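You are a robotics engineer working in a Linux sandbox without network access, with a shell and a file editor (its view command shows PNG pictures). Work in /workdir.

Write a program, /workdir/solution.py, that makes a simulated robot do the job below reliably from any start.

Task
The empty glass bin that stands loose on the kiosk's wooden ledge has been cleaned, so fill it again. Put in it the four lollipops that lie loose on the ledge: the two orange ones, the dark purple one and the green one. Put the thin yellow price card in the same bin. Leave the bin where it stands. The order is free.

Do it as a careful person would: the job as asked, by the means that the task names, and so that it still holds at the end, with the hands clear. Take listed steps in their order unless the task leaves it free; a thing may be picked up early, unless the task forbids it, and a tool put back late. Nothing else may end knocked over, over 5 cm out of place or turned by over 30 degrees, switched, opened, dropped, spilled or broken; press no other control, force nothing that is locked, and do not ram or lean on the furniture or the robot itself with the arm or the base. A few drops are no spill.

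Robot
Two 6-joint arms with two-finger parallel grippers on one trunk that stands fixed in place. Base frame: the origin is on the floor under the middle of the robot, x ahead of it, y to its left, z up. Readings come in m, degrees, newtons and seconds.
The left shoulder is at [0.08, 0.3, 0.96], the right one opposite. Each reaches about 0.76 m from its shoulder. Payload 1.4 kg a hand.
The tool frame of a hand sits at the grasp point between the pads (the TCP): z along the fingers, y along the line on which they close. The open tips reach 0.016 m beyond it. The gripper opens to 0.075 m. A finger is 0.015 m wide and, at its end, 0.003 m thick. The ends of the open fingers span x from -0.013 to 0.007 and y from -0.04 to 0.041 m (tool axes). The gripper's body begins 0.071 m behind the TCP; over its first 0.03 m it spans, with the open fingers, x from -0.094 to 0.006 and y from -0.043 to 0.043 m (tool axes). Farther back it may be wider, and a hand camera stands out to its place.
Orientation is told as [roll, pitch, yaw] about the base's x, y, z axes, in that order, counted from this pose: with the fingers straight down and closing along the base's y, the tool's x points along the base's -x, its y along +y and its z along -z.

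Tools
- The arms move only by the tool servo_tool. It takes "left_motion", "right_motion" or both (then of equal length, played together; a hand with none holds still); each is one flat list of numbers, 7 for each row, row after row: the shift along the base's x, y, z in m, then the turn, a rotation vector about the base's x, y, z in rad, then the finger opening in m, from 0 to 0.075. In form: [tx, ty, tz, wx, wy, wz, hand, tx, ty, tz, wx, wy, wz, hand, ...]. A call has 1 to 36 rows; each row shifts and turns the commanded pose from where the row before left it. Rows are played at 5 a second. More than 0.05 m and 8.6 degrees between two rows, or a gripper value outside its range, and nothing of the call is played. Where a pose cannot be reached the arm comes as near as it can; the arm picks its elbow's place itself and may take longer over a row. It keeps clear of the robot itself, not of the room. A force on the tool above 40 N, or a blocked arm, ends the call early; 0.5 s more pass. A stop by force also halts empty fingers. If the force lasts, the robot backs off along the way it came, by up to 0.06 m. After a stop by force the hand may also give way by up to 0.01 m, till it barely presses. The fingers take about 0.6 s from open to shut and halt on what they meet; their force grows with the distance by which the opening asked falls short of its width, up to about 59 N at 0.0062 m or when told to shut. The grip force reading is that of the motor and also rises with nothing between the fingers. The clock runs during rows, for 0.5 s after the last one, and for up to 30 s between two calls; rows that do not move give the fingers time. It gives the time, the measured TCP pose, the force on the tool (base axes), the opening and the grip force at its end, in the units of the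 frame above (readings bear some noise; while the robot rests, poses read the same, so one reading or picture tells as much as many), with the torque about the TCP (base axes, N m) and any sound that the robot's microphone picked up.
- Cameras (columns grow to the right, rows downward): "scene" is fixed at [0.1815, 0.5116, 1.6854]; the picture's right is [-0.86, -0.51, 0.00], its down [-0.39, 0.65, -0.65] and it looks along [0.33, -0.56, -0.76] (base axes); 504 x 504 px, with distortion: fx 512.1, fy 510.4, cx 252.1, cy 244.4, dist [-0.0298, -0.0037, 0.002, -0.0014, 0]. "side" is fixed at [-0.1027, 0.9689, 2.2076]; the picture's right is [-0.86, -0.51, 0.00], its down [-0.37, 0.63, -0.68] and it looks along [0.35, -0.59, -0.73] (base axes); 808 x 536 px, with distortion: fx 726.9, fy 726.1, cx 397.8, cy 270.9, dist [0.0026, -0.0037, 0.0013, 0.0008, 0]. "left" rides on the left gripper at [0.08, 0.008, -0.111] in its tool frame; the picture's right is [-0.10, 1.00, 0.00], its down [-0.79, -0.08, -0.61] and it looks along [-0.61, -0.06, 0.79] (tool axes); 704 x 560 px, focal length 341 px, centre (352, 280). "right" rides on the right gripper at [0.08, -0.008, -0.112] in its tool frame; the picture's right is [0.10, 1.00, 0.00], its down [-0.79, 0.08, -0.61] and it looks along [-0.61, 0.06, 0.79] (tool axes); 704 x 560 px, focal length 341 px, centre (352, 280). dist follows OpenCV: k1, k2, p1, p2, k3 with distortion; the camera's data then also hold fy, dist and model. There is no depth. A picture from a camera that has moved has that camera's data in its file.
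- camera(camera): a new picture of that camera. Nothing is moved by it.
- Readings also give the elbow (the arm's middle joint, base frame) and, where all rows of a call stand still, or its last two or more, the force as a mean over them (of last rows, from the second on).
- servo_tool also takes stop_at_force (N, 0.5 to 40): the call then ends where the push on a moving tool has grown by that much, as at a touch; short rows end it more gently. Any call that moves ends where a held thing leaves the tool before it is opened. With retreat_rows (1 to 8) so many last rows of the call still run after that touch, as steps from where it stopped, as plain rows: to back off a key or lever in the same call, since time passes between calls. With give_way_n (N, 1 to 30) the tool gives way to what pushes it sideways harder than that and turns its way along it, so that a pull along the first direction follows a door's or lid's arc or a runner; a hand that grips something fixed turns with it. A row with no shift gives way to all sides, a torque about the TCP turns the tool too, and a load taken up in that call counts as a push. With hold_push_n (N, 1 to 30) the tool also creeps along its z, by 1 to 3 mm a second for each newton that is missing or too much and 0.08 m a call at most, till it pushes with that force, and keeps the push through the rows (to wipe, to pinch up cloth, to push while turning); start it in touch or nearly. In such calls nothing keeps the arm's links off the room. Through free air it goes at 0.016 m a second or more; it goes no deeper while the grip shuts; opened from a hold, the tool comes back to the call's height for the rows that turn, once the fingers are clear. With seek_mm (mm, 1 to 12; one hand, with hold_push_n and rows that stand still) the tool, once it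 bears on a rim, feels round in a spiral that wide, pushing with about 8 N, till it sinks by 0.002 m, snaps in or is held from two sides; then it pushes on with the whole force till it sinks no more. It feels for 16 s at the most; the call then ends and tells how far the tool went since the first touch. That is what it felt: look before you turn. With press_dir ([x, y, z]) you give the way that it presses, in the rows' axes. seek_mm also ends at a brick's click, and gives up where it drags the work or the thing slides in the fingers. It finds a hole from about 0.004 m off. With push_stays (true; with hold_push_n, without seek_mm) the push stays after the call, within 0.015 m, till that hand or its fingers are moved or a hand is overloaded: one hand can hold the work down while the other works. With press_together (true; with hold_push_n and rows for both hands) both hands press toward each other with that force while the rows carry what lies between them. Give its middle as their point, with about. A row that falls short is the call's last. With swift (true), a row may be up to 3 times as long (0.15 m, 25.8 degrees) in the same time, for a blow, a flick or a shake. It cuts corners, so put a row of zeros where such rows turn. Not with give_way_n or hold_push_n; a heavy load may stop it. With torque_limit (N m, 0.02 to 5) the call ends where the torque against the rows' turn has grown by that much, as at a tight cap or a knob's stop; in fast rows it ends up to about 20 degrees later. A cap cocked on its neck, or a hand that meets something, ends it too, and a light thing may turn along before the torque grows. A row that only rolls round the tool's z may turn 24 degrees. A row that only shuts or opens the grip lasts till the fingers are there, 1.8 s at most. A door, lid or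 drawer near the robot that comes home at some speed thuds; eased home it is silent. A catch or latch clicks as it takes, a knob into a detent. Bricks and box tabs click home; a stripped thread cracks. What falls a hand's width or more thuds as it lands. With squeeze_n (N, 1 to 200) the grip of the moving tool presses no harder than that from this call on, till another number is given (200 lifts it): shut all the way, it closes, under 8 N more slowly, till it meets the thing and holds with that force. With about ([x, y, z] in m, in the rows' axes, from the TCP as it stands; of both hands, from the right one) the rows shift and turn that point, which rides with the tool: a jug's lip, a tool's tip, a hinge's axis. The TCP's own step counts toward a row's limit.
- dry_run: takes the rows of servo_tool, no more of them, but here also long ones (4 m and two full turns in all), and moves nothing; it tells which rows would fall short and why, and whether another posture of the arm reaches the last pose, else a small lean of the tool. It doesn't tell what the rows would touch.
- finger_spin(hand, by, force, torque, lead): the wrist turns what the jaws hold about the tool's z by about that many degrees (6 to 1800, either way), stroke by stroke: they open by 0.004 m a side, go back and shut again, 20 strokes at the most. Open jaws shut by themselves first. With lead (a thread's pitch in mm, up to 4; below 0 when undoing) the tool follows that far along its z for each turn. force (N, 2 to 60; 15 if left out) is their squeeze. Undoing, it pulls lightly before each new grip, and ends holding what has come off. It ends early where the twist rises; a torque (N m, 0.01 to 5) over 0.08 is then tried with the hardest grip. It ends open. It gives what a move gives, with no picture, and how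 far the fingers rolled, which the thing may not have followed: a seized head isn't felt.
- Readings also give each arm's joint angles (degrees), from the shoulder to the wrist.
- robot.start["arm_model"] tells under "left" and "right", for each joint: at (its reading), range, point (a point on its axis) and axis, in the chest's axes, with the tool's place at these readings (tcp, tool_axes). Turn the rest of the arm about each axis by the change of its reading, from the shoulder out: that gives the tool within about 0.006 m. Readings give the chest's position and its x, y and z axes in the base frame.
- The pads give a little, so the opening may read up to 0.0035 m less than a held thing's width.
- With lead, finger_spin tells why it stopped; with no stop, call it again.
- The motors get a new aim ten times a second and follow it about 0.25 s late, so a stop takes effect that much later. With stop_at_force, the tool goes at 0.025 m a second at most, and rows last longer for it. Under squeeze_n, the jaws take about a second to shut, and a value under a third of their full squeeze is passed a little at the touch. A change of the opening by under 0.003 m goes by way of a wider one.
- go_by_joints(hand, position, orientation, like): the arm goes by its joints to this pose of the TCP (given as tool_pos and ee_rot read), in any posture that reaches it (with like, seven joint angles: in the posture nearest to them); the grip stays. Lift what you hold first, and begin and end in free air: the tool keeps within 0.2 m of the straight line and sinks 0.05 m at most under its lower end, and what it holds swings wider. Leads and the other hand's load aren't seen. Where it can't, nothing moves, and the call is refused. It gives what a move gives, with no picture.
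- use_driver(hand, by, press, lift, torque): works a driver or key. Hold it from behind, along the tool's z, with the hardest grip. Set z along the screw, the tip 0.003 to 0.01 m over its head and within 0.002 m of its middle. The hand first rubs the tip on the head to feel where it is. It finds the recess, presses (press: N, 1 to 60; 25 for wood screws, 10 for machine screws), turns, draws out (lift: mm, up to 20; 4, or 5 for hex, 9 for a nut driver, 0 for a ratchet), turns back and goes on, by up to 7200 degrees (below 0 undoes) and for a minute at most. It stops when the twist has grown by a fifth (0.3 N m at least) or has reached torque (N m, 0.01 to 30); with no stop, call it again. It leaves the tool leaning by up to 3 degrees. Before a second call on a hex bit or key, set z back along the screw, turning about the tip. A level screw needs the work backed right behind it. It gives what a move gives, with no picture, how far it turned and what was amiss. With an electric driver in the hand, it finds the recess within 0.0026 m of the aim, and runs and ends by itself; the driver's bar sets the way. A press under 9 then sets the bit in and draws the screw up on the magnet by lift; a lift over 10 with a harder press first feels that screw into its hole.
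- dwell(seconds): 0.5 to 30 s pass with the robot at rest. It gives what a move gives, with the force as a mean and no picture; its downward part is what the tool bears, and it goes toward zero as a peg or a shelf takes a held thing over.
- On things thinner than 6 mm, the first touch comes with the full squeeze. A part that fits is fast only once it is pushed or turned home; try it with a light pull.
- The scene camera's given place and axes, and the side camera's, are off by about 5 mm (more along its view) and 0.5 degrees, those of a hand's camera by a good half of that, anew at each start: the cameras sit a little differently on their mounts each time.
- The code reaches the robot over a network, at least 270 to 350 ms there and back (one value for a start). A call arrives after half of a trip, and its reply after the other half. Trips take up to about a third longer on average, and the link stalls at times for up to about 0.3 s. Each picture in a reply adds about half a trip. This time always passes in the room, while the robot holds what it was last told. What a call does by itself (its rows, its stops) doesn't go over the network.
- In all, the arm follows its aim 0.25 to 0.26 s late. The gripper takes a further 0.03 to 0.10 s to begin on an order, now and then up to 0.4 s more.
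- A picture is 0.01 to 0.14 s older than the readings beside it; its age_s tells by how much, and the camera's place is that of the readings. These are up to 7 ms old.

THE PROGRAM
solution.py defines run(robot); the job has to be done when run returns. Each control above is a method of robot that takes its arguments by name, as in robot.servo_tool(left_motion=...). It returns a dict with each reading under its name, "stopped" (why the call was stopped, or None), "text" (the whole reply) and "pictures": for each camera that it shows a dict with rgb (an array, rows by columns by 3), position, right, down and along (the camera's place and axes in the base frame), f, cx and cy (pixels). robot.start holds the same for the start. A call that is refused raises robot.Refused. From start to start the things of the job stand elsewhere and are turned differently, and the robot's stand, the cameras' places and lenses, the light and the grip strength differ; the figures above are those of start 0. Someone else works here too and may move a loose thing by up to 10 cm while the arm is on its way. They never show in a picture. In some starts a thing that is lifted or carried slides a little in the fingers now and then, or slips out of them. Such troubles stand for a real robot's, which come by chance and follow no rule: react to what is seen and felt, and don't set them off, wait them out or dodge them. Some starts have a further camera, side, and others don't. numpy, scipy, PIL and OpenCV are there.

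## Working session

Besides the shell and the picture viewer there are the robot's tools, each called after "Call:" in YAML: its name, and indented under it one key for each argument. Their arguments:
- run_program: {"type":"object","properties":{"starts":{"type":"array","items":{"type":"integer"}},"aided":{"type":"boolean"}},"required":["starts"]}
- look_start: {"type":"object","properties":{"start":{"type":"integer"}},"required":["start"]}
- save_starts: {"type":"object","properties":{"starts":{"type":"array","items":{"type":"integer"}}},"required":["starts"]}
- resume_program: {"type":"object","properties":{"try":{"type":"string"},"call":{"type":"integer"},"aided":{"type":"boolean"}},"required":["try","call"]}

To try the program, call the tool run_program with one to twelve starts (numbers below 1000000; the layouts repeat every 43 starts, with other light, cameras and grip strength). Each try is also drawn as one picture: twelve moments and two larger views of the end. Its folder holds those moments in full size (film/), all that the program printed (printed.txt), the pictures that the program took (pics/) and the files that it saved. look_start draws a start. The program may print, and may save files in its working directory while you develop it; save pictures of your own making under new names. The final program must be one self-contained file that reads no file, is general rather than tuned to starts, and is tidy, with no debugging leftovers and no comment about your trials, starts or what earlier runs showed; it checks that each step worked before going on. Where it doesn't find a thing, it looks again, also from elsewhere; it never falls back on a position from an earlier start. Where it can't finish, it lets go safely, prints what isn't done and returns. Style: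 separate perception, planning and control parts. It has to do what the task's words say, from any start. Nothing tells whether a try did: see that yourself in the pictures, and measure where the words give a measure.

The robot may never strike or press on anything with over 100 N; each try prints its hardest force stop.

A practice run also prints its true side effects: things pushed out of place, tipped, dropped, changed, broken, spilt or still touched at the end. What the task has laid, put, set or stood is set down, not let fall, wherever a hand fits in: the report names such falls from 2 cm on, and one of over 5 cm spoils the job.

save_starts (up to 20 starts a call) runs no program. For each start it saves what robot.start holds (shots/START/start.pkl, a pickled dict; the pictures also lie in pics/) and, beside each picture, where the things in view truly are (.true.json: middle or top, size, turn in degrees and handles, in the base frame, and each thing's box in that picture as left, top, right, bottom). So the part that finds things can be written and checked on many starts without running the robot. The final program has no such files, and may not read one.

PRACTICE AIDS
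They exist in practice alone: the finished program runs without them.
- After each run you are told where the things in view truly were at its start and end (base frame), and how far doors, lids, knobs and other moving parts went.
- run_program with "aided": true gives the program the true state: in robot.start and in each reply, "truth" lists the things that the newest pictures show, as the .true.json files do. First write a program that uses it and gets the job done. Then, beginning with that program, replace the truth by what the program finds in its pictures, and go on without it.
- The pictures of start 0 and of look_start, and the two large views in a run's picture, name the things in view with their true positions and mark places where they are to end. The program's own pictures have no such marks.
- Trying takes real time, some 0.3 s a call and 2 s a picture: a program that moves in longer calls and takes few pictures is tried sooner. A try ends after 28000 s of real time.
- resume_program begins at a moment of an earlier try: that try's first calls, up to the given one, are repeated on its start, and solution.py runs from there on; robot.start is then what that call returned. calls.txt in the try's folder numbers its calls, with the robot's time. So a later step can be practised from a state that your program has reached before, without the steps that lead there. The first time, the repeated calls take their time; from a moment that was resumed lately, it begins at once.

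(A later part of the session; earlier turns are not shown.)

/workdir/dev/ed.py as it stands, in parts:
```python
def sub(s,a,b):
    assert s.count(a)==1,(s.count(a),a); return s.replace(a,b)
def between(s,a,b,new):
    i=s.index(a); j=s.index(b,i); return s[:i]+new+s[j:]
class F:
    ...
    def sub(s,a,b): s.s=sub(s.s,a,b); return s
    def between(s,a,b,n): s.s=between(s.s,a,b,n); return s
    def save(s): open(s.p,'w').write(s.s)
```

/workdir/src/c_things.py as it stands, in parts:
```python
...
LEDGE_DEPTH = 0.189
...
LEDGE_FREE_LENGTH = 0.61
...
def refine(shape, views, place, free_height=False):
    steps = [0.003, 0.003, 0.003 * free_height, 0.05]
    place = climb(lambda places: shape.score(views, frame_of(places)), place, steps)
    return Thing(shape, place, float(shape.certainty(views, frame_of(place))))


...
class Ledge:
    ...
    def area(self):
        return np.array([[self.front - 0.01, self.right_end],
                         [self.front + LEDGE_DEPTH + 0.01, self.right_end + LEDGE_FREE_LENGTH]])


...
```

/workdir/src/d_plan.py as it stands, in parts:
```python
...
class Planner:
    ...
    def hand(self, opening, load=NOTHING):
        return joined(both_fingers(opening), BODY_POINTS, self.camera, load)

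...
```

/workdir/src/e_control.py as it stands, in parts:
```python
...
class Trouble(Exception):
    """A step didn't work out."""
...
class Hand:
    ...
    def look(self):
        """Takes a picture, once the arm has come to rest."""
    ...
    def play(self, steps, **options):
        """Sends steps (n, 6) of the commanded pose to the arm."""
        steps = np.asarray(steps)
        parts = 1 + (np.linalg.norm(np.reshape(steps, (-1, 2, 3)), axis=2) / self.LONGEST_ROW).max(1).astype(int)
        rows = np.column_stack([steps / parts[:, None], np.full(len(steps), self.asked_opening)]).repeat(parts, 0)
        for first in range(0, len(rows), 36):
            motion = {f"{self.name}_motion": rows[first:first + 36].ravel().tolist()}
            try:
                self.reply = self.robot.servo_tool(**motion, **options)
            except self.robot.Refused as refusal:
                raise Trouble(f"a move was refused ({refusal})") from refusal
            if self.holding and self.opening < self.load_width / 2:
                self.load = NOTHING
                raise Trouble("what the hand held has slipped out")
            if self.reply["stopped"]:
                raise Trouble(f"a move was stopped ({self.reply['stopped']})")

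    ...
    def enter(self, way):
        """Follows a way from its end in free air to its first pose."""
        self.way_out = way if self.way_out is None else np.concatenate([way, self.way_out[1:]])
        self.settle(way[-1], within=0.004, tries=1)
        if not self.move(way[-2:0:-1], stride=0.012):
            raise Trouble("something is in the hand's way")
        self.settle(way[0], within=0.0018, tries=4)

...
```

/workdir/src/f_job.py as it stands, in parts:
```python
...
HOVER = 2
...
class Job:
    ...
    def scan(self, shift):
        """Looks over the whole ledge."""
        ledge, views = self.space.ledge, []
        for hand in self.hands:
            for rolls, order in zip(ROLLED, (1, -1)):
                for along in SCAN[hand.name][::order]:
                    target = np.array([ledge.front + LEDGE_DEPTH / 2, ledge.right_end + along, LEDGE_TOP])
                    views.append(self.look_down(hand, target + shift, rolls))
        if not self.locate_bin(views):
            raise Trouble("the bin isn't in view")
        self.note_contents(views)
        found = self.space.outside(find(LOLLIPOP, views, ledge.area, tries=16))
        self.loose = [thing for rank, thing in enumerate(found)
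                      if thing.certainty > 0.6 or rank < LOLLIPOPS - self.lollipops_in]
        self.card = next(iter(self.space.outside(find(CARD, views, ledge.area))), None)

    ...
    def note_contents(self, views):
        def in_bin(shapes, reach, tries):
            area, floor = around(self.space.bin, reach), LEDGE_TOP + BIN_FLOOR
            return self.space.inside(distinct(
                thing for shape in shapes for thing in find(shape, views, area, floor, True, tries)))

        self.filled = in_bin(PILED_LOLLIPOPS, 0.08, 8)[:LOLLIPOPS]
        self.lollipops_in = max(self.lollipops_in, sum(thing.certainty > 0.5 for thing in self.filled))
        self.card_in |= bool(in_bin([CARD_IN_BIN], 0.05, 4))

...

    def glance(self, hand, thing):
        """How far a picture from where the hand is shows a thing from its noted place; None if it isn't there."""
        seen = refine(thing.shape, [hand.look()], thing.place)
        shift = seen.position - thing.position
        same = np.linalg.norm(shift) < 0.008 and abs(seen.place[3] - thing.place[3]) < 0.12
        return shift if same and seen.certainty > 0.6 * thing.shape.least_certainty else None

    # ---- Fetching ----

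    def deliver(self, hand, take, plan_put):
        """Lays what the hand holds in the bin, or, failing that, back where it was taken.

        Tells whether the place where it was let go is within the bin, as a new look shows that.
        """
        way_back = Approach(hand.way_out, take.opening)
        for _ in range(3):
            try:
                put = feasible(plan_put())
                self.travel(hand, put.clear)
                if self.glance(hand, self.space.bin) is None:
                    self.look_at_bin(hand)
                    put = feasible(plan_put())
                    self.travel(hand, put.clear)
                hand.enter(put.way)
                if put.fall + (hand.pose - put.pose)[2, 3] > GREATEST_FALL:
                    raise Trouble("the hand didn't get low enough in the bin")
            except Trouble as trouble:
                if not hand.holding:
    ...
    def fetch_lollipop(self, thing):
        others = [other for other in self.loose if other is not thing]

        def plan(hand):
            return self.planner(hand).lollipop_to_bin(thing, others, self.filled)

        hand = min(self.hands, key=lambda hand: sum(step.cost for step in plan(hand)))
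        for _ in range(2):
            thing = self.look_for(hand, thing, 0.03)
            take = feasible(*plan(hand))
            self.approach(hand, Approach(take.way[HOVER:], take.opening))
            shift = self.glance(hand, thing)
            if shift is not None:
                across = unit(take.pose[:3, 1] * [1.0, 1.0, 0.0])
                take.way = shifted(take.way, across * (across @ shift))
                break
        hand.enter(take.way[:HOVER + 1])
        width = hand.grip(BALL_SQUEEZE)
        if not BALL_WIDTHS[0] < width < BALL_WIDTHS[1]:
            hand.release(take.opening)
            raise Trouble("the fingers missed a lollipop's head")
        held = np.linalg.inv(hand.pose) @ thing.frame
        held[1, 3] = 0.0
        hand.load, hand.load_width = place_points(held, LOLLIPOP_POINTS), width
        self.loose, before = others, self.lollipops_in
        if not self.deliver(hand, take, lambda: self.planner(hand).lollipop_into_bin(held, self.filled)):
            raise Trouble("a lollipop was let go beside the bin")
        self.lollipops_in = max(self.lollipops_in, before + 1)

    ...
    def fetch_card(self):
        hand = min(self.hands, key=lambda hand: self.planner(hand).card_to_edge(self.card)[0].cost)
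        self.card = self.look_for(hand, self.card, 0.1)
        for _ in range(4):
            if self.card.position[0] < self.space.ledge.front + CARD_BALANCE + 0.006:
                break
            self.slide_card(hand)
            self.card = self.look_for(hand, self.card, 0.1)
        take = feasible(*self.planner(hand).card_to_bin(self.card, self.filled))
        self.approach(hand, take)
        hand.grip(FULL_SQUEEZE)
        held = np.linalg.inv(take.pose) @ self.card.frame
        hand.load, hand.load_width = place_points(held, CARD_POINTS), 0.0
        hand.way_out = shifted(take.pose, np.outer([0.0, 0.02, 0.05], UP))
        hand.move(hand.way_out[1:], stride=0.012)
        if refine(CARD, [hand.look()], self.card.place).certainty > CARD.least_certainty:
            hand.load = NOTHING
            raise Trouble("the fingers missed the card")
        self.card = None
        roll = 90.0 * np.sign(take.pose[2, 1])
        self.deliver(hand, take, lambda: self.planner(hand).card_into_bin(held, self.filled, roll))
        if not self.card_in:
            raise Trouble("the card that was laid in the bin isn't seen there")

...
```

```bash
cd /workdir/dev; python - <<'E'
from ed import *
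e=F('src/e_control.py')
e.sub('''            if self.holding and self.opening < self.load_width / 2:
''','''            stopped = self.reply["stopped"] or ""
            if self.holding and (self.opening < self.load_width / 2 or "left the tool" in stopped):
''').sub('''            if self.reply["stopped"]:
                raise Trouble(f"a move was stopped ({self.reply['stopped']})")''','''            if stopped:
                raise Trouble(f"a move was stopped ({stopped})")''').save()
c=F('src/c_things.py')
c.sub('''        return np.array([[self.front - 0.01, self.right_end],
                         [self.front + LEDGE_DEPTH + 0.01, self.right_end + LEDGE_FREE_LENGTH]])''','''        return np.array([self.front, self.right_end]) + [[-0.003, 0.0], [LEDGE_DEPTH + 0.003, LEDGE_FREE_LENGTH]]''').save()
j=F('src/f_job.py')
j.between("    def glance(self","    # ---- Fetching",'''    def still_there(self, hand, thing, least_certainty):
        """Tells whether a picture from where the hand is shows a thing at its noted place."""
        seen = refine(thing.shape, [hand.look()], thing.place)
        moved = np.linalg.norm((seen.place - thing.place) * [1.0, 1.0, 1.0, 0.06])
        return moved < 0.010 and seen.certainty > least_certainty

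''')
j.sub("if self.glance(hand, self.space.bin) is None:","if not self.still_there(hand, self.space.bin, 0.3):")
j.between("            shift = self.glance(hand, thing)","        hand.enter(take.way[:HOVER + 1])",'''            if self.still_there(hand, thing, 0.3):
                break
''')
j.sub("sum(thing.certainty > 0.5 for thing in self.filled)","sum(thing.certainty > 0.6 for thing in self.filled)")
j.sub("if thing.certainty > 0.6 or rank <","if thing.certainty > 0.55 or rank <")
j.sub("        self.card = None\n        roll","        self.card, self.card_in = None, False\n        roll")
j.save()
E
cd ..; ./build.sh
```

```text
(no output)
```

Call:
run_program:
  starts: [151,154,155,160,163,135,138,134,162,145,153,147]
  aided: true

```text
start 151: the program ran to its end; ended at 992 s after 376 calls; force stops 0; side effects: none; picture: runs/024_start151/film.png
truly, at the start (base frame, m): price card middle [0.624, -0.138, 0.931], turned 178.0 degrees; $ 250 glass bin top [0.641, 0.045, 0.934], turned 176.0 degrees; lollipop middle [0.615, 0.198, 0.939], turned -30.0 degrees; lollipop middle [0.634, 0.241, 0.939], turned -15.0 degrees; lollipop middle [0.643, -0.068, 0.939], turned -2.0 degrees; dotted lollipop middle [0.708, 0.211, 0.939], turned 43.0 degrees; taped note middle [0.547, -0.375, 0.878]; key fob middle [0.617, 0.341, 0.936], turned -125.0 degrees; chocolate wafer middle [0.607, -0.237, 0.957], turned -4.0 degrees; sealed wafer carton middle [0.632, -0.349, 0.958], turned -94.0 degrees; wrapped toffee middle [0.606, -0.347, 1.038], turned 75.0 degrees; blue wafer carton middle [0.64, -0.239, 0.964], turned -94.0 degrees; delivery note middle [0.652, 0.369, 0.93]; brass door key middle [0.658, 0.358, 0.932], turned to -0.0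 degrees (shut -35.0, open 100.0); steel door key middle [0.66, 0.367, 0.934], turned to 0.0 degrees (shut -35.0, open 100.0); delivery note middle [0.658, 0.376, 0.931]
truly, at the end (base frame, m): price card middle [0.646, 0.074, 0.959], turned -90.0 degrees; $ 250 glass bin top [0.641, 0.045, 0.934], turned 176.0 degrees; lollipop middle [0.673, 0.02, 0.943], turned -68.0 degrees; lollipop middle [0.613, 0.015, 0.943], turned -68.0 degrees; lollipop middle [0.653, 0.0, 0.943], turned -42.0 degrees; dotted lollipop middle [0.66, 0.086, 0.943], turned 38.0 degrees; taped note middle [0.547, -0.375, 0.878]; wrapped toffee middle [0.606, -0.347, 1.038], turned 75.0 degrees; wrapped toffee middle [0.604, -0.434, 1.038], turned 56.0 degrees; wrapped toffee middle [0.608, -0.42, 1.07], turned -59.0 degrees; wrapped toffee middle [0.609, -0.423, 1.054], turned -46.0 degrees; wrapped toffee middle [0.615, -0.397, 1.038], turned -41.0 degrees; wrapped bonbon middle [0.6, -0.376, 1.166], turned 101.0 degrees; wrapped toffee middle [0.624, -0.405, 1.054], turned 134.0 degrees; wrapped toffee middle [0.626, -0.343, 1.055], turned -20.0 degrees; wrapped toffee middle [0.63, -0.367, 1.052], turned 170.0 degrees
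truly, parts that move: brass door key turns from -35 (shut) to 100 (open) degrees: -0 at the start, -0 to -0 on the way, -0 at the end; steel door key turns from -35 (shut) to 100 (open) degrees: 0 at the start, 0 to 0 on the way, 0 at the end
The lollipops and the card are in the bin.

start 154: the program ran to its end; ended at 895 s after 335 calls; force stops 0; side effects: none; picture: runs/024_start154/film.png
truly, at the start (base frame, m): price card middle [0.595, -0.235, 0.931], turned -90.0 degrees; $ 250 glass bin top [0.613, -0.018, 0.934], turned 91.0 degrees; lollipop middle [0.615, 0.098, 0.939], turned -30.0 degrees; lollipop middle [0.634, 0.141, 0.939], turned -15.0 degrees; lollipop middle [0.637, -0.161, 0.939], turned 173.0 degrees; dotted lollipop middle [0.704, 0.159, 0.938], turned -3.0 degrees; chocolate wafer middle [0.607, -0.337, 0.957], turned -4.0 degrees; taped note middle [0.547, -0.475, 0.878]; key fob middle [0.617, 0.241, 0.936], turned -125.0 degrees; mobile phone middle [0.65, 0.328, 0.935], turned -91.0 degrees; blue wafer carton middle [0.64, -0.339, 0.964], turned -94.0 degrees; delivery note middle [0.652, 0.269, 0.93]; delivery note middle [0.658, 0.276, 0.931]; brass door key middle [0.658, 0.258, 0.932], turned to -0.0 degrees (shut -35.0, open 100.0); steel door key middle [0.66, 0.267, 0.934], turned to 0.0 degrees (shut -35.0, open 100.0); wrapped mint middle [0.606, 0.471, 0.943], turned 165.0 degrees
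truly, at the end (base frame, m): price card middle [0.622, 0.011, 0.957], turned 2.0 degrees; $ 250 glass bin top [0.613, -0.018, 0.934], turned 91.0 degrees; lollipop middle [0.635, -0.027, 0.943], turned 26.0 degrees; lollipop middle [0.624, -0.021, 0.947], turned -30.0 degrees; lollipop middle [0.618, -0.02, 0.955], turned -149.0 degrees; dotted lollipop middle [0.605, -0.06, 0.958], turned -14.0 degrees; wrapped toffee middle [0.606, -0.447, 1.038], turned 75.0 degrees; taped note middle [0.547, -0.475, 0.878]; wrapped mint middle [0.596, 0.492, 1.039], turned 93.0 degrees; chocolate wafer middle [0.607, -0.337, 0.957], turned -4.0 degrees; wrapped mint middle [0.606, 0.471, 1.021], turned 165.0 degrees; wrapped mint middle [0.606, 0.482, 1.032], turned -127.0 degrees; wrapped mint middle [0.596, 0.511, 1.028], turned 89.0 degrees; wrapped mint middle [0.596, 0.492, 0.961], turned 93.0 degrees; lollipop middle [0.628, 0.501, 1.114], turned 48.0 degrees; wrapped bonbon middle [0.596, -0.439, 1.192], turned -95.0 degrees
truly, parts that move: brass door key turns from -35 (shut) to 100 (open) degrees: -0 at the start, -0 to -0 on the way, -0 at the end; steel door key turns from -35 (shut) to 100 (open) degrees: 0 at the start, 0 to 0 on the way, 0 at the end
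The lollipops and the card are in the bin.

start 155: the program ran to its end; ended at 1070 s after 399 calls; force stops 0; side effects: none; picture: runs/024_start155/film.png
truly, at the start (base frame, m): price card middle [0.59, -0.125, 0.931], turned -96.0 degrees; $ 250 glass bin top [0.615, 0.065, 0.934], turned -90.0 degrees; lollipop middle [0.615, 0.198, 0.939], turned -30.0 degrees; lollipop middle [0.634, 0.241, 0.939], turned -15.0 degrees; lollipop middle [0.657, -0.037, 0.939], turned 13.0 degrees; dotted lollipop middle [0.722, 0.147, 0.939], turned -69.0 degrees; taped note middle [0.547, -0.375, 0.878]; key fob middle [0.617, 0.341, 0.936], turned -125.0 degrees; chocolate wafer middle [0.607, -0.237, 0.941], turned -4.0 degrees; chocolate wafer middle [0.607, -0.237, 0.957], turned -4.0 degrees; sealed wafer carton middle [0.632, -0.349, 0.958], turned -94.0 degrees; wrapped toffee middle [0.606, -0.347, 1.038], turned 75.0 degrees; blue wafer carton middle [0.64, -0.239, 0.964], turned -94.0 degrees; delivery note middle [0.652, 0.369, 0.93]; brass door key middle [0.658, 0.358, 0.932], turned to -0.0 degrees (shut -35.0, open 100.0); steel door key middle [0.66, 0.367, 0.934], turned to 0.0 degrees (shut -35.0, open 100.0)
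truly, at the end (base frame, m): price card middle [0.633, 0.076, 0.959], turned -24.0 degrees; $ 250 glass bin top [0.615, 0.065, 0.934], turned -90.0 degrees; lollipop middle [0.649, 0.05, 0.943], turned 50.0 degrees; lollipop middle [0.627, 0.079, 0.945], turned -1.0 degrees; lollipop middle [0.622, 0.04, 0.952], turned 22.0 degrees; dotted lollipop middle [0.651, 0.041, 0.948], turned -37.0 degrees; taped note middle [0.547, -0.375, 0.878]; wrapped toffee middle [0.604, -0.434, 1.038], turned 56.0 degrees; wrapped toffee middle [0.606, -0.347, 1.038], turned 75.0 degrees; wrapped toffee middle [0.608, -0.42, 1.07], turned -59.0 degrees; wrapped toffee middle [0.609, -0.423, 1.054], turned -46.0 degrees; wrapped toffee middle [0.615, -0.397, 1.038], turned -41.0 degrees; wrapped toffee middle [0.624, -0.405, 1.054], turned 134.0 degrees; wrapped bonbon middle [0.6, -0.376, 1.166], turned 101.0 degrees; wrapped toffee middle [0.626, -0.343, 1.055], turned -20.0 degrees; wrapped toffee middle [0.63, -0.367, 1.052], turned 170.0 degrees
truly, parts that move: brass door key turns from -35 (shut) to 100 (open) degrees: -0 at the start, -0 to -0 on the way, -0 at the end; steel door key turns from -35 (shut) to 100 (open) degrees: 0 at the start, 0 to 0 on the way, 0 at the end
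Setback: the fingers missed a lollipop's head.
The lollipops and the card are in the bin.

start 160: the program ran to its end; ended at 1058 s after 389 calls; force stops 0; side effects: none; picture: runs/024_start160/film.png
truly, at the start (base frame, m): price card middle [0.598, -0.177, 0.931], turned -178.0 degrees; $ 250 glass bin top [0.628, 0.008, 0.934], turned -93.0 degrees; lollipop middle [0.615, 0.148, 0.939], turned -30.0 degrees; lollipop middle [0.634, 0.191, 0.939], turned -15.0 degrees; lollipop middle [0.641, -0.096, 0.939], turned 18.0 degrees; dotted lollipop middle [0.707, 0.147, 0.938], turned 12.0 degrees; taped note middle [0.547, -0.425, 0.878]; chocolate wafer middle [0.607, -0.287, 0.941], turned -4.0 degrees; key fob middle [0.617, 0.291, 0.936], turned -125.0 degrees; chocolate wafer middle [0.607, -0.287, 0.957], turned -4.0 degrees; blue wafer carton middle [0.64, -0.289, 0.964], turned -94.0 degrees; delivery note middle [0.652, 0.319, 0.93]; brass door key middle [0.658, 0.308, 0.932], turned to -0.0 degrees (shut -35.0, open 100.0); sealed wafer carton middle [0.632, -0.399, 0.958], turned -94.0 degrees; delivery note middle [0.658, 0.326, 0.931]; steel door key middle [0.66, 0.317, 0.934], turned to 0.0 degrees (shut -35.0, open 100.0)
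truly, at the end (base frame, m): price card middle [0.598, -0.002, 0.964], turned -100.0 degrees; $ 250 glass bin top [0.628, 0.008, 0.934], turned -93.0 degrees; lollipop middle [0.663, -0.012, 0.943], turned 36.0 degrees; lollipop middle [0.658, 0.007, 0.943], turned 20.0 degrees; lollipop middle [0.659, 0.034, 0.945], turned -26.0 degrees; dotted lollipop middle [0.689, 0.01, 0.946], turned 80.0 degrees; taped note middle [0.547, -0.425, 0.878]; wrapped toffee middle [0.606, -0.397, 1.038], turned 75.0 degrees; wrapped toffee middle [0.604, -0.484, 1.038], turned 56.0 degrees; wrapped toffee middle [0.615, -0.447, 1.038], turned -41.0 degrees; wrapped toffee middle [0.608, -0.47, 1.07], turned -59.0 degrees; wrapped toffee middle [0.609, -0.473, 1.054], turned -46.0 degrees; wrapped bonbon middle [0.6, -0.426, 1.166], turned 101.0 degrees; wrapped bonbon middle [0.596, -0.389, 1.192], turned -95.0 degrees; chocolate wafer middle [0.607, -0.287, 0.957], turned -4.0 degrees; wrapped toffee middle [0.63, -0.417, 1.052], turned 170.0 degrees
truly, parts that move: brass door key turns from -35 (shut) to 100 (open) degrees: -0 at the start, -0 to -0 on the way, -0 at the end; steel door key turns from -35 (shut) to 100 (open) degrees: 0 at the start, 0 to 0 on the way, 0 at the end
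Setback: the card isn't under the fingertips.
Trying again: the hand didn't get low enough in the bin.
Trying again: the hand didn't get low enough in the bin.
The lollipops and the card are in the bin.

start 163: the program ran to its end; ended at 892 s after 335 calls; force stops 0; side effects: none; picture: runs/024_start163/film.png
truly, at the start (base frame, m): price card middle [0.595, -0.235, 0.931], turned -90.0 degrees; $ 250 glass bin top [0.642, -0.067, 0.934], turned -97.0 degrees; lollipop middle [0.615, 0.098, 0.939], turned -30.0 degrees; lollipop middle [0.634, 0.141, 0.939], turned -15.0 degrees; lollipop middle [0.66, -0.202, 0.939], turned -90.0 degrees; dotted lollipop middle [0.711, 0.15, 0.938], turned 0.0 degrees; chocolate wafer middle [0.607, -0.337, 0.941], turned -4.0 degrees; chocolate wafer middle [0.607, -0.337, 0.957], turned -4.0 degrees; key fob middle [0.617, 0.241, 0.936], turned -125.0 degrees; taped note middle [0.547, -0.475, 0.878]; mobile phone middle [0.65, 0.328, 0.935], turned -91.0 degrees; blue wafer carton middle [0.64, -0.339, 0.964], turned -94.0 degrees; delivery note middle [0.652, 0.269, 0.93]; delivery note middle [0.658, 0.276, 0.931]; brass door key middle [0.658, 0.258, 0.932], turned to -0.0 degrees (shut -35.0, open 100.0); steel door key middle [0.66, 0.267, 0.934], turned to 0.0 degrees (shut -35.0, open 100.0)
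truly, at the end (base frame, m): price card middle [0.651, -0.037, 0.959], turned -8.0 degrees; $ 250 glass bin top [0.642, -0.067, 0.934], turned -98.0 degrees; lollipop middle [0.667, -0.068, 0.943], turned -37.0 degrees; lollipop middle [0.629, -0.095, 0.943], turned -29.0 degrees; lollipop middle [0.69, -0.086, 0.945], turned -67.0 degrees; dotted lollipop middle [0.667, -0.095, 0.943], turned -32.0 degrees; taped note middle [0.547, -0.475, 0.878]; wrapped toffee middle [0.606, -0.447, 1.038], turned 75.0 degrees; wrapped mint middle [0.596, 0.492, 1.039], turned 93.0 degrees; chocolate wafer middle [0.607, -0.337, 0.957], turned -4.0 degrees; wrapped mint middle [0.606, 0.471, 1.021], turned 165.0 degrees; wrapped mint middle [0.606, 0.482, 1.032], turned -127.0 degrees; wrapped mint middle [0.596, 0.511, 1.028], turned 89.0 degrees; chocolate wafer middle [0.607, -0.337, 0.941], turned -4.0 degrees; wrapped mint middle [0.596, 0.492, 0.961], turned 93.0 degrees; wrapped toffee middle [0.626, -0.443, 1.055], turned -20.0 degrees
truly, parts that move: brass door key turns from -35 (shut) to 100 (open) degrees: -0 at the start, -0 to -0 on the way, -0 at the end; steel door key turns from -35 (shut) to 100 (open) degrees: 0 at the start, 0 to 0 on the way, 0 at the end
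The lollipops and the card are in the bin.

start 135: the program ran to its end; ended at 901 s after 329 calls; force stops 0; side effects: none; picture: runs/024_start135/film.png
truly, at the start (base frame, m): price card middle [0.545, -0.185, 0.931], turned -90.0 degrees; $ 250 glass bin top [0.626, 0.034, 0.934], turned 91.0 degrees; lollipop middle [0.565, 0.148, 0.939], turned -30.0 degrees; lollipop middle [0.584, 0.191, 0.939], turned -15.0 degrees; lollipop middle [0.556, -0.084, 0.939], turned -16.0 degrees; dotted lollipop middle [0.661, 0.2, 0.938], turned 0.0 degrees; taped note middle [0.497, -0.425, 0.878]; chocolate wafer middle [0.557, -0.287, 0.941], turned -4.0 degrees; key fob middle [0.567, 0.291, 0.936], turned -125.0 degrees; chocolate wafer middle [0.557, -0.287, 0.957], turned -4.0 degrees; delivery note middle [0.602, 0.319, 0.93]; blue wafer carton middle [0.59, -0.289, 0.964], turned -94.0 degrees; brass door key middle [0.608, 0.308, 0.932], turned to -0.0 degrees (shut -35.0, open 100.0); delivery note middle [0.608, 0.326, 0.931]; steel door key middle [0.61, 0.317, 0.934], turned to 0.0 degrees (shut -35.0, open 100.0); mobile phone middle [0.6, 0.378, 0.935], turned -91.0 degrees
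truly, at the end (base frame, m): price card middle [0.629, 0.05, 0.956], turned -11.0 degrees; $ 250 glass bin top [0.626, 0.034, 0.934], turned 91.0 degrees; lollipop middle [0.644, 0.001, 0.943], turned 7.0 degrees; lollipop middle [0.61, 0.051, 0.943], turned 23.0 degrees; lollipop middle [0.664, 0.041, 0.943], turned 42.0 degrees; dotted lollipop middle [0.641, 0.049, 0.943], turned 32.0 degrees; wrapped toffee middle [0.556, -0.397, 1.038], turned 75.0 degrees; taped note middle [0.497, -0.425, 0.878]; wrapped toffee middle [0.565, -0.447, 1.038], turned -41.0 degrees; wrapped toffee middle [0.554, -0.484, 1.038], turned 56.0 degrees; wrapped toffee middle [0.558, -0.47, 1.07], turned -59.0 degrees; wrapped toffee middle [0.576, -0.393, 1.055], turned -20.0 degrees; wrapped toffee middle [0.559, -0.473, 1.054], turned -46.0 degrees; wrapped bonbon middle [0.55, -0.426, 1.166], turned 101.0 degrees; wrapped toffee middle [0.58, -0.417, 1.052], turned 170.0 degrees; chocolate wafer middle [0.557, -0.287, 0.957], turned -4.0 degrees
truly, parts that move: brass door key turns from -35 (shut) to 100 (open) degrees: -0 at the start, -0 to -0 on the way, -0 at the end; steel door key turns from -35 (shut) to 100 (open) degrees: 0 at the start, 0 to 0 on the way, 0 at the end
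The lollipops and the card are in the bin.

start 138: the program ran to its end; ended at 1396 s after 528 calls; force stops 0; side effects: none; picture: runs/024_start138/film.png
truly, at the start (base frame, m): price card middle [0.581, -0.191, 0.931], turned 164.0 degrees; $ 250 glass bin top [0.58, 0.013, 0.934], turned -105.0 degrees; lollipop middle [0.565, 0.148, 0.939], turned -30.0 degrees; lollipop middle [0.584, 0.191, 0.939], turned -15.0 degrees; lollipop middle [0.667, -0.132, 0.939], turned -88.0 degrees; dotted lollipop middle [0.661, 0.2, 0.938], turned 0.0 degrees; taped note middle [0.497, -0.425, 0.878]; key fob middle [0.567, 0.291, 0.936], turned -125.0 degrees; chocolate wafer middle [0.557, -0.287, 0.957], turned -4.0 degrees; blue wafer carton middle [0.59, -0.289, 0.964], turned -94.0 degrees; delivery note middle [0.602, 0.319, 0.93]; brass door key middle [0.608, 0.308, 0.932], turned to -0.0 degrees (shut -35.0, open 100.0); delivery note middle [0.608, 0.326, 0.931]; steel door key middle [0.61, 0.317, 0.934], turned to 0.0 degrees (shut -35.0, open 100.0); sealed wafer carton middle [0.582, -0.399, 0.958], turned -94.0 degrees; mobile phone middle [0.6, 0.378, 0.935], turned -91.0 degrees
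truly, at the end (base frame, m): price card middle [0.565, 0.014, 0.974], turned -154.0 degrees; $ 250 glass bin top [0.584, 0.016, 0.934], turned -105.0 degrees; lollipop middle [0.605, 0.005, 0.943], turned 28.0 degrees; lollipop middle [0.628, 0.02, 0.943], turned -63.0 degrees; lollipop middle [0.621, 0.027, 0.95], turned -159.0 degrees; dotted lollipop middle [0.607, 0.019, 0.947], turned -17.0 degrees; wrapped toffee middle [0.556, -0.397, 1.038], turned 75.0 degrees; taped note middle [0.497, -0.425, 0.878]; wrapped toffee middle [0.554, -0.484, 1.038], turned 56.0 degrees; wrapped toffee middle [0.565, -0.447, 1.038], turned -41.0 degrees; wrapped toffee middle [0.558, -0.47, 1.07], turned -59.0 degrees; wrapped toffee middle [0.559, -0.473, 1.054], turned -46.0 degrees; wrapped toffee middle [0.576, -0.393, 1.055], turned -20.0 degrees; wrapped bonbon middle [0.55, -0.426, 1.166], turned 101.0 degrees; wrapped toffee middle [0.58, -0.417, 1.052], turned 170.0 degrees; wrapped toffee middle [0.574, -0.455, 1.054], turned 134.0 degrees
truly, parts that move: brass door key turns from -35 (shut) to 100 (open) degrees: -0 at the start, -0 to -0 on the way, -0 at the end; steel door key turns from -35 (shut) to 100 (open) degrees: 0 at the start, 0 to 0 on the way, 0 at the end
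Trying again: the hand didn't get low enough in the bin.
Trying again: the hand didn't get low enough in the bin.
Trying again: the hand didn't get low enough in the bin.
Setback: the way into the bin is blocked.
Setback: the card isn't under the fingertips.
The lollipops and the card are in the bin.

start 134: the program ran to its end; ended at 1043 s after 403 calls; force stops 0; side effects: none; picture: runs/024_start134/film.png
truly, at the start (base frame, m): price card middle [0.545, -0.185, 0.931], turned -90.0 degrees; $ 250 glass bin top [0.588, 0.003, 0.934], turned -5.0 degrees; lollipop middle [0.565, 0.148, 0.939], turned -30.0 degrees; lollipop middle [0.584, 0.191, 0.939], turned -15.0 degrees; lollipop middle [0.611, -0.191, 0.939], turned -79.0 degrees; dotted lollipop middle [0.659, 0.209, 0.938], turned -17.0 degrees; taped note middle [0.497, -0.425, 0.878]; chocolate wafer middle [0.557, -0.287, 0.941], turned -4.0 degrees; key fob middle [0.567, 0.291, 0.936], turned -125.0 degrees; chocolate wafer middle [0.557, -0.287, 0.957], turned -4.0 degrees; delivery note middle [0.602, 0.319, 0.93]; blue wafer carton middle [0.59, -0.289, 0.964], turned -94.0 degrees; brass door key middle [0.608, 0.308, 0.932], turned to -0.0 degrees (shut -35.0, open 100.0); delivery note middle [0.608, 0.326, 0.931]; steel door key middle [0.61, 0.317, 0.934], turned to 0.0 degrees (shut -35.0, open 100.0); sealed wafer carton middle [0.582, -0.399, 0.958], turned -94.0 degrees
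truly, at the end (base frame, m): price card middle [0.583, 0.0, 0.962], turned -71.0 degrees; $ 250 glass bin top [0.588, 0.003, 0.934], turned -5.0 degrees; lollipop middle [0.611, -0.007, 0.943], turned -126.0 degrees; lollipop middle [0.592, -0.03, 0.943], turned -45.0 degrees; lollipop middle [0.605, -0.017, 0.945], turned -63.0 degrees; dotted lollipop middle [0.636, 0.039, 0.977], turned -78.0 degrees; wrapped toffee middle [0.556, -0.397, 1.038], turned 75.0 degrees; taped note middle [0.497, -0.425, 0.878]; wrapped toffee middle [0.565, -0.447, 1.038], turned -41.0 degrees; wrapped toffee middle [0.554, -0.484, 1.038], turned 56.0 degrees; wrapped toffee middle [0.558, -0.47, 1.07], turned -59.0 degrees; wrapped toffee middle [0.559, -0.473, 1.054], turned -46.0 degrees; wrapped toffee middle [0.576, -0.393, 1.055], turned -20.0 degrees; wrapped toffee middle [0.58, -0.417, 1.052], turned 170.0 degrees; wrapped toffee middle [0.574, -0.455, 1.054], turned 134.0 degrees; wrapped bonbon middle [0.55, -0.426, 1.166], turned 101.0 degrees
truly, parts that move: brass door key turns from -35 (shut) to 100 (open) degrees: -0 at the start, -0 to -0 on the way, -0 at the end; steel door key turns from -35 (shut) to 100 (open) degrees: 0 at the start, 0 to 0 on the way, 0 at the end
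Trying again: the hand didn't get low enough in the bin.
Trying again: the hand didn't get low enough in the bin.
Trying again: the hand didn't get low enough in the bin.
Setback: the way into the bin is blocked.
The lollipops and the card are in the bin.

start 162: the program ran to its end; ended at 975 s after 363 calls; force stops 0; side effects: none; picture: runs/024_start162/film.png
truly, at the start (base frame, m): price card middle [0.545, -0.135, 0.931], turned -90.0 degrees; $ 250 glass bin top [0.579, 0.066, 0.934], turned 1.0 degrees; lollipop middle [0.565, 0.198, 0.939], turned -30.0 degrees; lollipop middle [0.584, 0.241, 0.939], turned -15.0 degrees; lollipop middle [0.647, -0.103, 0.939], turned 73.0 degrees; dotted lollipop middle [0.654, 0.252, 0.938], turned 2.0 degrees; key fob middle [0.567, 0.341, 0.936], turned -125.0 degrees; taped note middle [0.497, -0.375, 0.878]; delivery note middle [0.602, 0.369, 0.93]; brass door key middle [0.608, 0.358, 0.932], turned to -0.0 degrees (shut -35.0, open 100.0); steel door key middle [0.61, 0.367, 0.934], turned to 0.0 degrees (shut -35.0, open 100.0); delivery note middle [0.608, 0.376, 0.931]; mobile phone middle [0.6, 0.428, 0.935], turned -91.0 degrees; chocolate wafer middle [0.557, -0.237, 0.957], turned -4.0 degrees; sealed wafer carton middle [0.582, -0.349, 0.958], turned -94.0 degrees; wrapped toffee middle [0.556, -0.347, 1.038], turned 75.0 degrees
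truly, at the end (base frame, m): price card middle [0.585, 0.038, 0.957], turned -91.0 degrees; $ 250 glass bin top [0.579, 0.066, 0.934], turned 1.0 degrees; lollipop middle [0.614, 0.063, 0.943], turned -100.0 degrees; lollipop middle [0.587, 0.038, 0.943], turned -54.0 degrees; lollipop middle [0.581, 0.086, 0.943], turned 119.0 degrees; dotted lollipop middle [0.609, 0.07, 0.947], turned -61.0 degrees; taped note middle [0.497, -0.375, 0.878]; wrapped toffee middle [0.556, -0.347, 1.038], turned 75.0 degrees; wrapped toffee middle [0.554, -0.434, 1.038], turned 56.0 degrees; wrapped toffee middle [0.559, -0.423, 1.054], turned -46.0 degrees; wrapped toffee middle [0.558, -0.42, 1.07], turned -59.0 degrees; wrapped toffee middle [0.565, -0.397, 1.038], turned -41.0 degrees; wrapped toffee middle [0.574, -0.405, 1.054], turned 134.0 degrees; wrapped toffee middle [0.576, -0.343, 1.055], turned -20.0 degrees; wrapped bonbon middle [0.55, -0.376, 1.166], turned 101.0 degrees; wrapped toffee middle [0.58, -0.367, 1.052], turned 170.0 degrees
truly, parts that move: brass door key turns from -35 (shut) to 100 (open) degrees: -0 at the start, -0 to -0 on the way, -0 at the end; steel door key turns from -35 (shut) to 100 (open) degrees: 0 at the start, 0 to 0 on the way, 0 at the end
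Setback: the card isn't under the fingertips.
The lollipops and the card are in the bin.

start 145: the program ran to its end; ended at 1091 s after 409 calls; force stops 0; side effects: price card on the floor; price card was dropped, not set down; price card was let fall 92 cm into its place; picture: runs/024_start145/film.png
truly, at the start (base frame, m): price card middle [0.545, -0.185, 0.931], turned -90.0 degrees; $ 250 glass bin top [0.61, 0.022, 0.934], turned 87.0 degrees; lollipop middle [0.565, 0.148, 0.939], turned -30.0 degrees; lollipop middle [0.584, 0.191, 0.939], turned -15.0 degrees; lollipop middle [0.611, -0.181, 0.939], turned -82.0 degrees; dotted lollipop middle [0.656, 0.251, 0.939], turned 8.0 degrees; taped note middle [0.497, -0.425, 0.878]; key fob middle [0.567, 0.291, 0.936], turned -125.0 degrees; chocolate wafer middle [0.557, -0.287, 0.957], turned -4.0 degrees; delivery note middle [0.602, 0.319, 0.93]; blue wafer carton middle [0.59, -0.289, 0.964], turned -94.0 degrees; brass door key middle [0.608, 0.308, 0.932], turned to -0.0 degrees (shut -35.0, open 100.0); delivery note middle [0.608, 0.326, 0.931]; steel door key middle [0.61, 0.317, 0.934], turned to 0.0 degrees (shut -35.0, open 100.0); sealed wafer carton middle [0.582, -0.399, 0.958], turned -94.0 degrees; mobile phone middle [0.6, 0.378, 0.935], turned -91.0 degrees
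truly, at the end (base frame, m): price card middle [0.473, -0.244, 0.001], turned -81.0 degrees; $ 250 glass bin top [0.61, 0.022, 0.934], turned 87.0 degrees; lollipop middle [0.636, 0.022, 0.943], turned 37.0 degrees; lollipop middle [0.603, 0.016, 0.943], turned 28.0 degrees; lollipop middle [0.639, 0.033, 0.946], turned -31.0 degrees; dotted lollipop middle [0.621, 0.03, 0.949], turned -2.0 degrees; wrapped toffee middle [0.556, -0.397, 1.038], turned 75.0 degrees; taped note middle [0.497, -0.425, 0.878]; wrapped toffee middle [0.565, -0.447, 1.038], turned -41.0 degrees; wrapped toffee middle [0.554, -0.484, 1.038], turned 56.0 degrees; wrapped toffee middle [0.558, -0.47, 1.07], turned -59.0 degrees; wrapped toffee middle [0.559, -0.473, 1.054], turned -46.0 degrees; wrapped toffee middle [0.576, -0.393, 1.055], turned -20.0 degrees; wrapped toffee middle [0.58, -0.417, 1.052], turned 170.0 degrees; wrapped bonbon middle [0.55, -0.426, 1.166], turned 101.0 degrees; wrapped toffee middle [0.574, -0.455, 1.054], turned 134.0 degrees
truly, parts that move: brass door key turns from -35 (shut) to 100 (open) degrees: -0 at the start, -0 to -0 on the way, -0 at the end; steel door key turns from -35 (shut) to 100 (open) degrees: 0 at the start, 0 to 0 on the way, 0 at the end
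Setback: the card that was laid in the bin isn't seen there.
Not seen in the bin: the price card.

start 153: the program ran to its end; ended at 1097 s after 419 calls; force stops 0; side effects: none; picture: runs/024_start153/film.png
truly, at the start (base frame, m): price card middle [0.495, -0.235, 0.931], turned -90.0 degrees; $ 250 glass bin top [0.515, -0.035, 0.934], turned -90.0 degrees; lollipop middle [0.515, 0.098, 0.939], turned -30.0 degrees; lollipop middle [0.534, 0.141, 0.939], turned -15.0 degrees; lollipop middle [0.573, -0.162, 0.939], turned -100.0 degrees; dotted lollipop middle [0.611, 0.15, 0.938], turned 0.0 degrees; chocolate wafer middle [0.507, -0.337, 0.941], turned -4.0 degrees; chocolate wafer middle [0.507, -0.337, 0.957], turned -4.0 degrees; key fob middle [0.517, 0.241, 0.936], turned -125.0 degrees; taped note middle [0.447, -0.475, 0.878]; mobile phone middle [0.55, 0.328, 0.935], turned -91.0 degrees; delivery note middle [0.552, 0.269, 0.93]; blue wafer carton middle [0.54, -0.339, 0.964], turned -94.0 degrees; delivery note middle [0.558, 0.276, 0.931]; brass door key middle [0.558, 0.258, 0.932], turned to -0.0 degrees (shut -35.0, open 100.0); steel door key middle [0.56, 0.267, 0.934], turned to 0.0 degrees (shut -35.0, open 100.0)
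truly, at the end (base frame, m): price card middle [0.528, -0.037, 0.964], turned -32.0 degrees; $ 250 glass bin top [0.515, -0.035, 0.934], turned -90.0 degrees; lollipop middle [0.541, -0.047, 0.943], turned 29.0 degrees; lollipop middle [0.516, -0.042, 0.943], turned 11.0 degrees; lollipop middle [0.544, -0.016, 0.957], turned -161.0 degrees; dotted lollipop middle [0.548, -0.004, 0.943], turned 30.0 degrees; wrapped toffee middle [0.506, -0.447, 1.038], turned 75.0 degrees; wrapped mint middle [0.506, 0.471, 1.021], turned 165.0 degrees; wrapped mint middle [0.496, 0.492, 1.039], turned 93.0 degrees; wrapped mint middle [0.506, 0.482, 1.032], turned -127.0 degrees; chocolate wafer middle [0.507, -0.337, 0.957], turned -4.0 degrees; wrapped mint middle [0.496, 0.511, 1.028], turned 89.0 degrees; chew packet middle [0.535, 0.411, 1.02], turned 1.0 degrees; chocolate wafer middle [0.507, -0.337, 0.941], turned -4.0 degrees; wrapped toffee middle [0.526, -0.443, 1.055], turned -20.0 degrees; wrapped mint middle [0.496, 0.492, 0.961], turned 93.0 degrees
truly, parts that move: brass door key turns from -35 (shut) to 100 (open) degrees: -0 at the start, -0 to -0 on the way, -0 at the end; steel door key turns from -35 (shut) to 100 (open) degrees: 0 at the start, 0 to 0 on the way, 0 at the end
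Trying again: the hand didn't get low enough in the bin.
Trying again: the hand didn't get low enough in the bin.
Trying again: the hand didn't get low enough in the bin.
Setback: the way into the bin is blocked.
Trying again: the hand didn't get low enough in the bin.
Trying again: the hand didn't get low enough in the bin.
The lollipops and the card are in the bin.

start 147: the program ran to its end; ended at 878 s after 319 calls; force stops 0; side effects: none; picture: runs/024_start147/film.png
truly, at the start (base frame, m): price card middle [0.537, -0.168, 0.931], turned 102.0 degrees; $ 250 glass bin top [0.565, 0.015, 0.934], turned -90.0 degrees; lollipop middle [0.565, 0.148, 0.939], turned -30.0 degrees; lollipop middle [0.584, 0.191, 0.939], turned -15.0 degrees; lollipop middle [0.661, -0.164, 0.939], turned -94.0 degrees; dotted lollipop middle [0.668, 0.127, 0.939], turned -75.0 degrees; taped note middle [0.497, -0.425, 0.878]; chocolate wafer middle [0.557, -0.287, 0.941], turned -4.0 degrees; key fob middle [0.567, 0.291, 0.936], turned -125.0 degrees; chocolate wafer middle [0.557, -0.287, 0.957], turned -4.0 degrees; blue wafer carton middle [0.59, -0.289, 0.964], turned -94.0 degrees; delivery note middle [0.602, 0.319, 0.93]; brass door key middle [0.608, 0.308, 0.932], turned to -0.0 degrees (shut -35.0, open 100.0); delivery note middle [0.608, 0.326, 0.931]; steel door key middle [0.61, 0.317, 0.934], turned to 0.0 degrees (shut -35.0, open 100.0); sealed wafer carton middle [0.582, -0.399, 0.958], turned -94.0 degrees
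truly, at the end (base frame, m): price card middle [0.572, 0.012, 0.961], turned 154.0 degrees; $ 250 glass bin top [0.565, 0.015, 0.934], turned -90.0 degrees; lollipop middle [0.59, 0.011, 0.943], turned 41.0 degrees; lollipop middle [0.555, 0.023, 0.943], turned 19.0 degrees; lollipop middle [0.616, 0.021, 0.947], turned -61.0 degrees; dotted lollipop middle [0.587, 0.032, 0.945], turned -14.0 degrees; wrapped toffee middle [0.556, -0.397, 1.038], turned 75.0 degrees; taped note middle [0.497, -0.425, 0.878]; wrapped toffee middle [0.565, -0.447, 1.038], turned -41.0 degrees; wrapped toffee middle [0.554, -0.484, 1.038], turned 56.0 degrees; wrapped toffee middle [0.558, -0.47, 1.07], turned -59.0 degrees; wrapped toffee middle [0.559, -0.473, 1.054], turned -46.0 degrees; wrapped toffee middle [0.576, -0.393, 1.055], turned -20.0 degrees; wrapped toffee middle [0.58, -0.417, 1.052], turned 170.0 degrees; wrapped bonbon middle [0.55, -0.426, 1.166], turned 101.0 degrees; wrapped toffee middle [0.574, -0.455, 1.054], turned 134.0 degrees
truly, parts that move: brass door key turns from -35 (shut) to 100 (open) degrees: -0 at the start, -0 to -0 on the way, -0 at the end; steel door key turns from -35 (shut) to 100 (open) degrees: 0 at the start, 0 to 0 on the way, 0 at the end
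The lollipops and the card are in the bin.
```

```bash
cd /workdir; sed -n '/DRAG/,$p' runs/024_start145/dbg.txt | cut -c1-170 | sed 's/  */ /g' | head -60
```

```text
[c221 p52] DRAG left [ 0.536 -0.184 0.931 1.577] -45/45/0 56.9 o0.000 -45/45/0 0.2 [ 0.507 -0.141 0.947] [ 0.498 -0.136 0.947]
[c221 p52] DRAG right [ 0.536 -0.184 0.931 1.577] 6/26/0 0.8 o0.000 6/26/0 0.1 [ 0.547 -0.182 0.948] [ 0.516 -0.18 0.948]
[c228 p54] find card 2 [ 0.536 -0.183 0.931 1.577] 1.00; next 0.00
[c228 p54] DRAG right [ 0.536 -0.183 0.931 1.577] 6/26/0 0.6 o0.000 6/26/0 0.1 [ 0.545 -0.183 0.948] [ 0.514 -0.182 0.948]
[c231 p54] entered [-0.3 0.4 0.8] [ 0.2 0.2 -0.1] F [8.5, 3.2, 3.0] lows [0, 1]
[c233 p55] refine card 1 [ 0.538 -0.186 0.932 1.571] d [ 1.5 -2.6 0.8 -0.4] 1.00
[c234 p55] rub [0. 0. 0. 0. 0. 0.] [ 544.9 -183.1 946.5] 6/27/1 [5.8, 1.8, 4.6]
[c235 p55] rub [-12. 0. 0. -0. 0. 0.] [ 543.4 -182. 945.5] 7/29/1 [5.4, 1.6, 4.2]
[c236 p55] rub [-12. -0. 0. -1. 3. -0.] [ 537.4 -182.3 945.2] 6/28/1 [-6.5, -3.0, 0.4]
[c237 p55] rub [-12. 0. 0. -1. 2. -0.] [ 536.4 -181.3 945.4] 5/29/0 [7.4, 0.7, 4.9]
[c238 p55] rub [-12. -0. 0. -0. 3. 0.] [ 529.2 -182.2 944.1] 5/28/-1 [7.9, 1.6, 6.3]
[c239 p55] rub [-12. -0. 0. 0. 2. 0.] [ 520.6 -182.8 944. ] 5/27/0 [5.9, 0.9, 7.1]
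[c240 p55] rub [-6. 0. 0. 0. 0. 0.] [ 513.6 -183.4 944.1] 5/26/0 [6.5, -0.3, 6.1]
[c243 p55] ease_off [ 35. -1. -0. 1. -10. -1.] [ 513.8 -185. 973.6] 5/27/-1
[c250 p57] find card 2 [ 0.511 -0.189 0.931 1.571] 0.95; next -0.00
[c250 p57] DRAG right [ 0.511 -0.189 0.931 1.571] -2/26/0 1.1 o0.000 -2/26/0 0.0 [ 0.522 -0.188 0.948] [ 0.516 -0.165 0.948]
[c253 p57] entered [ 0.1 -0.3 -0.8] [ 0.2 0.2 -0.2] F [9.0, 3.8, 3.1] lows [-4, -1]
[c255 p58] refine card 1 [ 0.512 -0.189 0.931 1.565] d [ 1.1 -0.4 0.4 -0.4] 1.00
[c256 p58] rub [0. 0. 0. 0. 0. 0.] [ 522.4 -188.6 945.4] -2/26/1 [5.2, 2.6, 5.3]
[c257 p58] rub [-3. 12. 0. -0. 1. 0.] [ 522.1 -184.6 944.6] -3/27/0 [3.7, -0.3, 7.4]
[c258 p58] rub [-4. 11. 0. 0. 1. 1.] [ 522.9 -176.7 944.1] -3/27/-1 [-8.4, -4.6, 2.2]
[c259 p58] rub [-6. 10. 0. 0. 2. 0.] [ 522.9 -170.5 944.2] -3/28/-1 [-6.5, -5.0, 3.6]
[c260 p58] rub [-7. 5. 0. 0. 2. 0.] [ 522.3 -166.9 944.4] -3/27/-1 [0.9, -2.9, 5.4]
[c261 p58] rub [-7. 2. 0. 0. 2. 0.] [ 521.3 -164.8 943.9] -3/27/0 [1.1, -3.3, 6.0]
[c262 p58] rub [-6. -0. 0. -0. 1. 0.] [ 519.1 -161.9 943.8] -1/26/2 [1.7, -2.1, 6.6]
[c263 p58] rub [-3. -3. 0. -1. 1. -0.] [ 516.9 -161.6 944. ] -1/26/2 [-0.8, -3.3, 3.5]
[c265 p58] ease_off [ 30. -10. -0. 0. -9. -2.] [ 517.3 -164.5 957.4] -1/27/2
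[c272 p60] find card 2 [ 0.509 -0.167 0.931 1.571] 0.96; next 0.00
[c272 p60] CARD right [ 0.509 -0.167 0.931 1.571] -30/90/90 7.5 o0.030 27/42/51 2.5 [ 0.469 -0.137 0.933] [0.565 0.017 1.004]
[c276 p60] entered [ 0.3 0.4 -0.7] [-0.1 0.2 0.2] F [1.1, 1.2, 1.2] lows [4, 3, -1]
[c277 p60] grip right 0.0 43.6
[c280 p61] refine card 1 [ 0.514 -0.164 0.931 1.546] d [ 4.5 3.4 0. -1.4] -0.00
[c280 p61] PUT 26/43/51 2.3 [0.598 0.028 0.967]
[c284 p62] refine bin 1 [0.601 0.022 0.93 3.098] d [-0.4 -3. 0. 0. ] 0.72
[c286 p62] entered [-0.2 0.6 -0.2] [ 0.1 0.1 -0.1] F [2.4, 1.6, 1.5] lows [3, 0]
[c287 p62] release right 0.0219
[c294 p64] find bin 2 [0.6 0.022 0.93 3.086] 0.54; next 0.20
[c294 p64] contents ['0.71', '0.65', '0.57', '0.47'] 4 False
[c294 p64] PRINT Setback: the card that was laid in the bin isn't seen there.
[c332 p76] find bin 12 [0.601 0.024 0.93 3.092] 0.68; next 0.00
[c332 p76] contents ['0.65', '0.58', '0.47'] 4 False
[c332 p76] find lollipop 12 [0.599 0.003 0.945 0.617] 0.53; next 0.42
[c332 p76] find card 12 next 0.53
[c370 p88] find bin 12 [0.6 0.023 0.93 3.098] 0.61; next 0.00
[c370 p88] contents ['0.65', '0.56', '0.50'] 4 False
[c370 p88] find lollipop 12 [0.601 0.004 0.945 0.629] 0.57; next 0.42
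[c370 p88] find card 12 next 0.57
[c408 p100] find bin 12 [0.601 0.023 0.93 3.092] 0.68; next 0.00
[c408 p100] contents ['0.67', '0.52', '0.49'] 4 False
[c408 p100] find lollipop 12 [0.6 0.004 0.945 0.617] 0.58; [0.601 0.05 0.945 5.853] 0.45; next 0.39
[c408 p100] find card 12 next 0.56
[c409 p100] PRINT Not seen in the bin: the price card.
cpu 255
```

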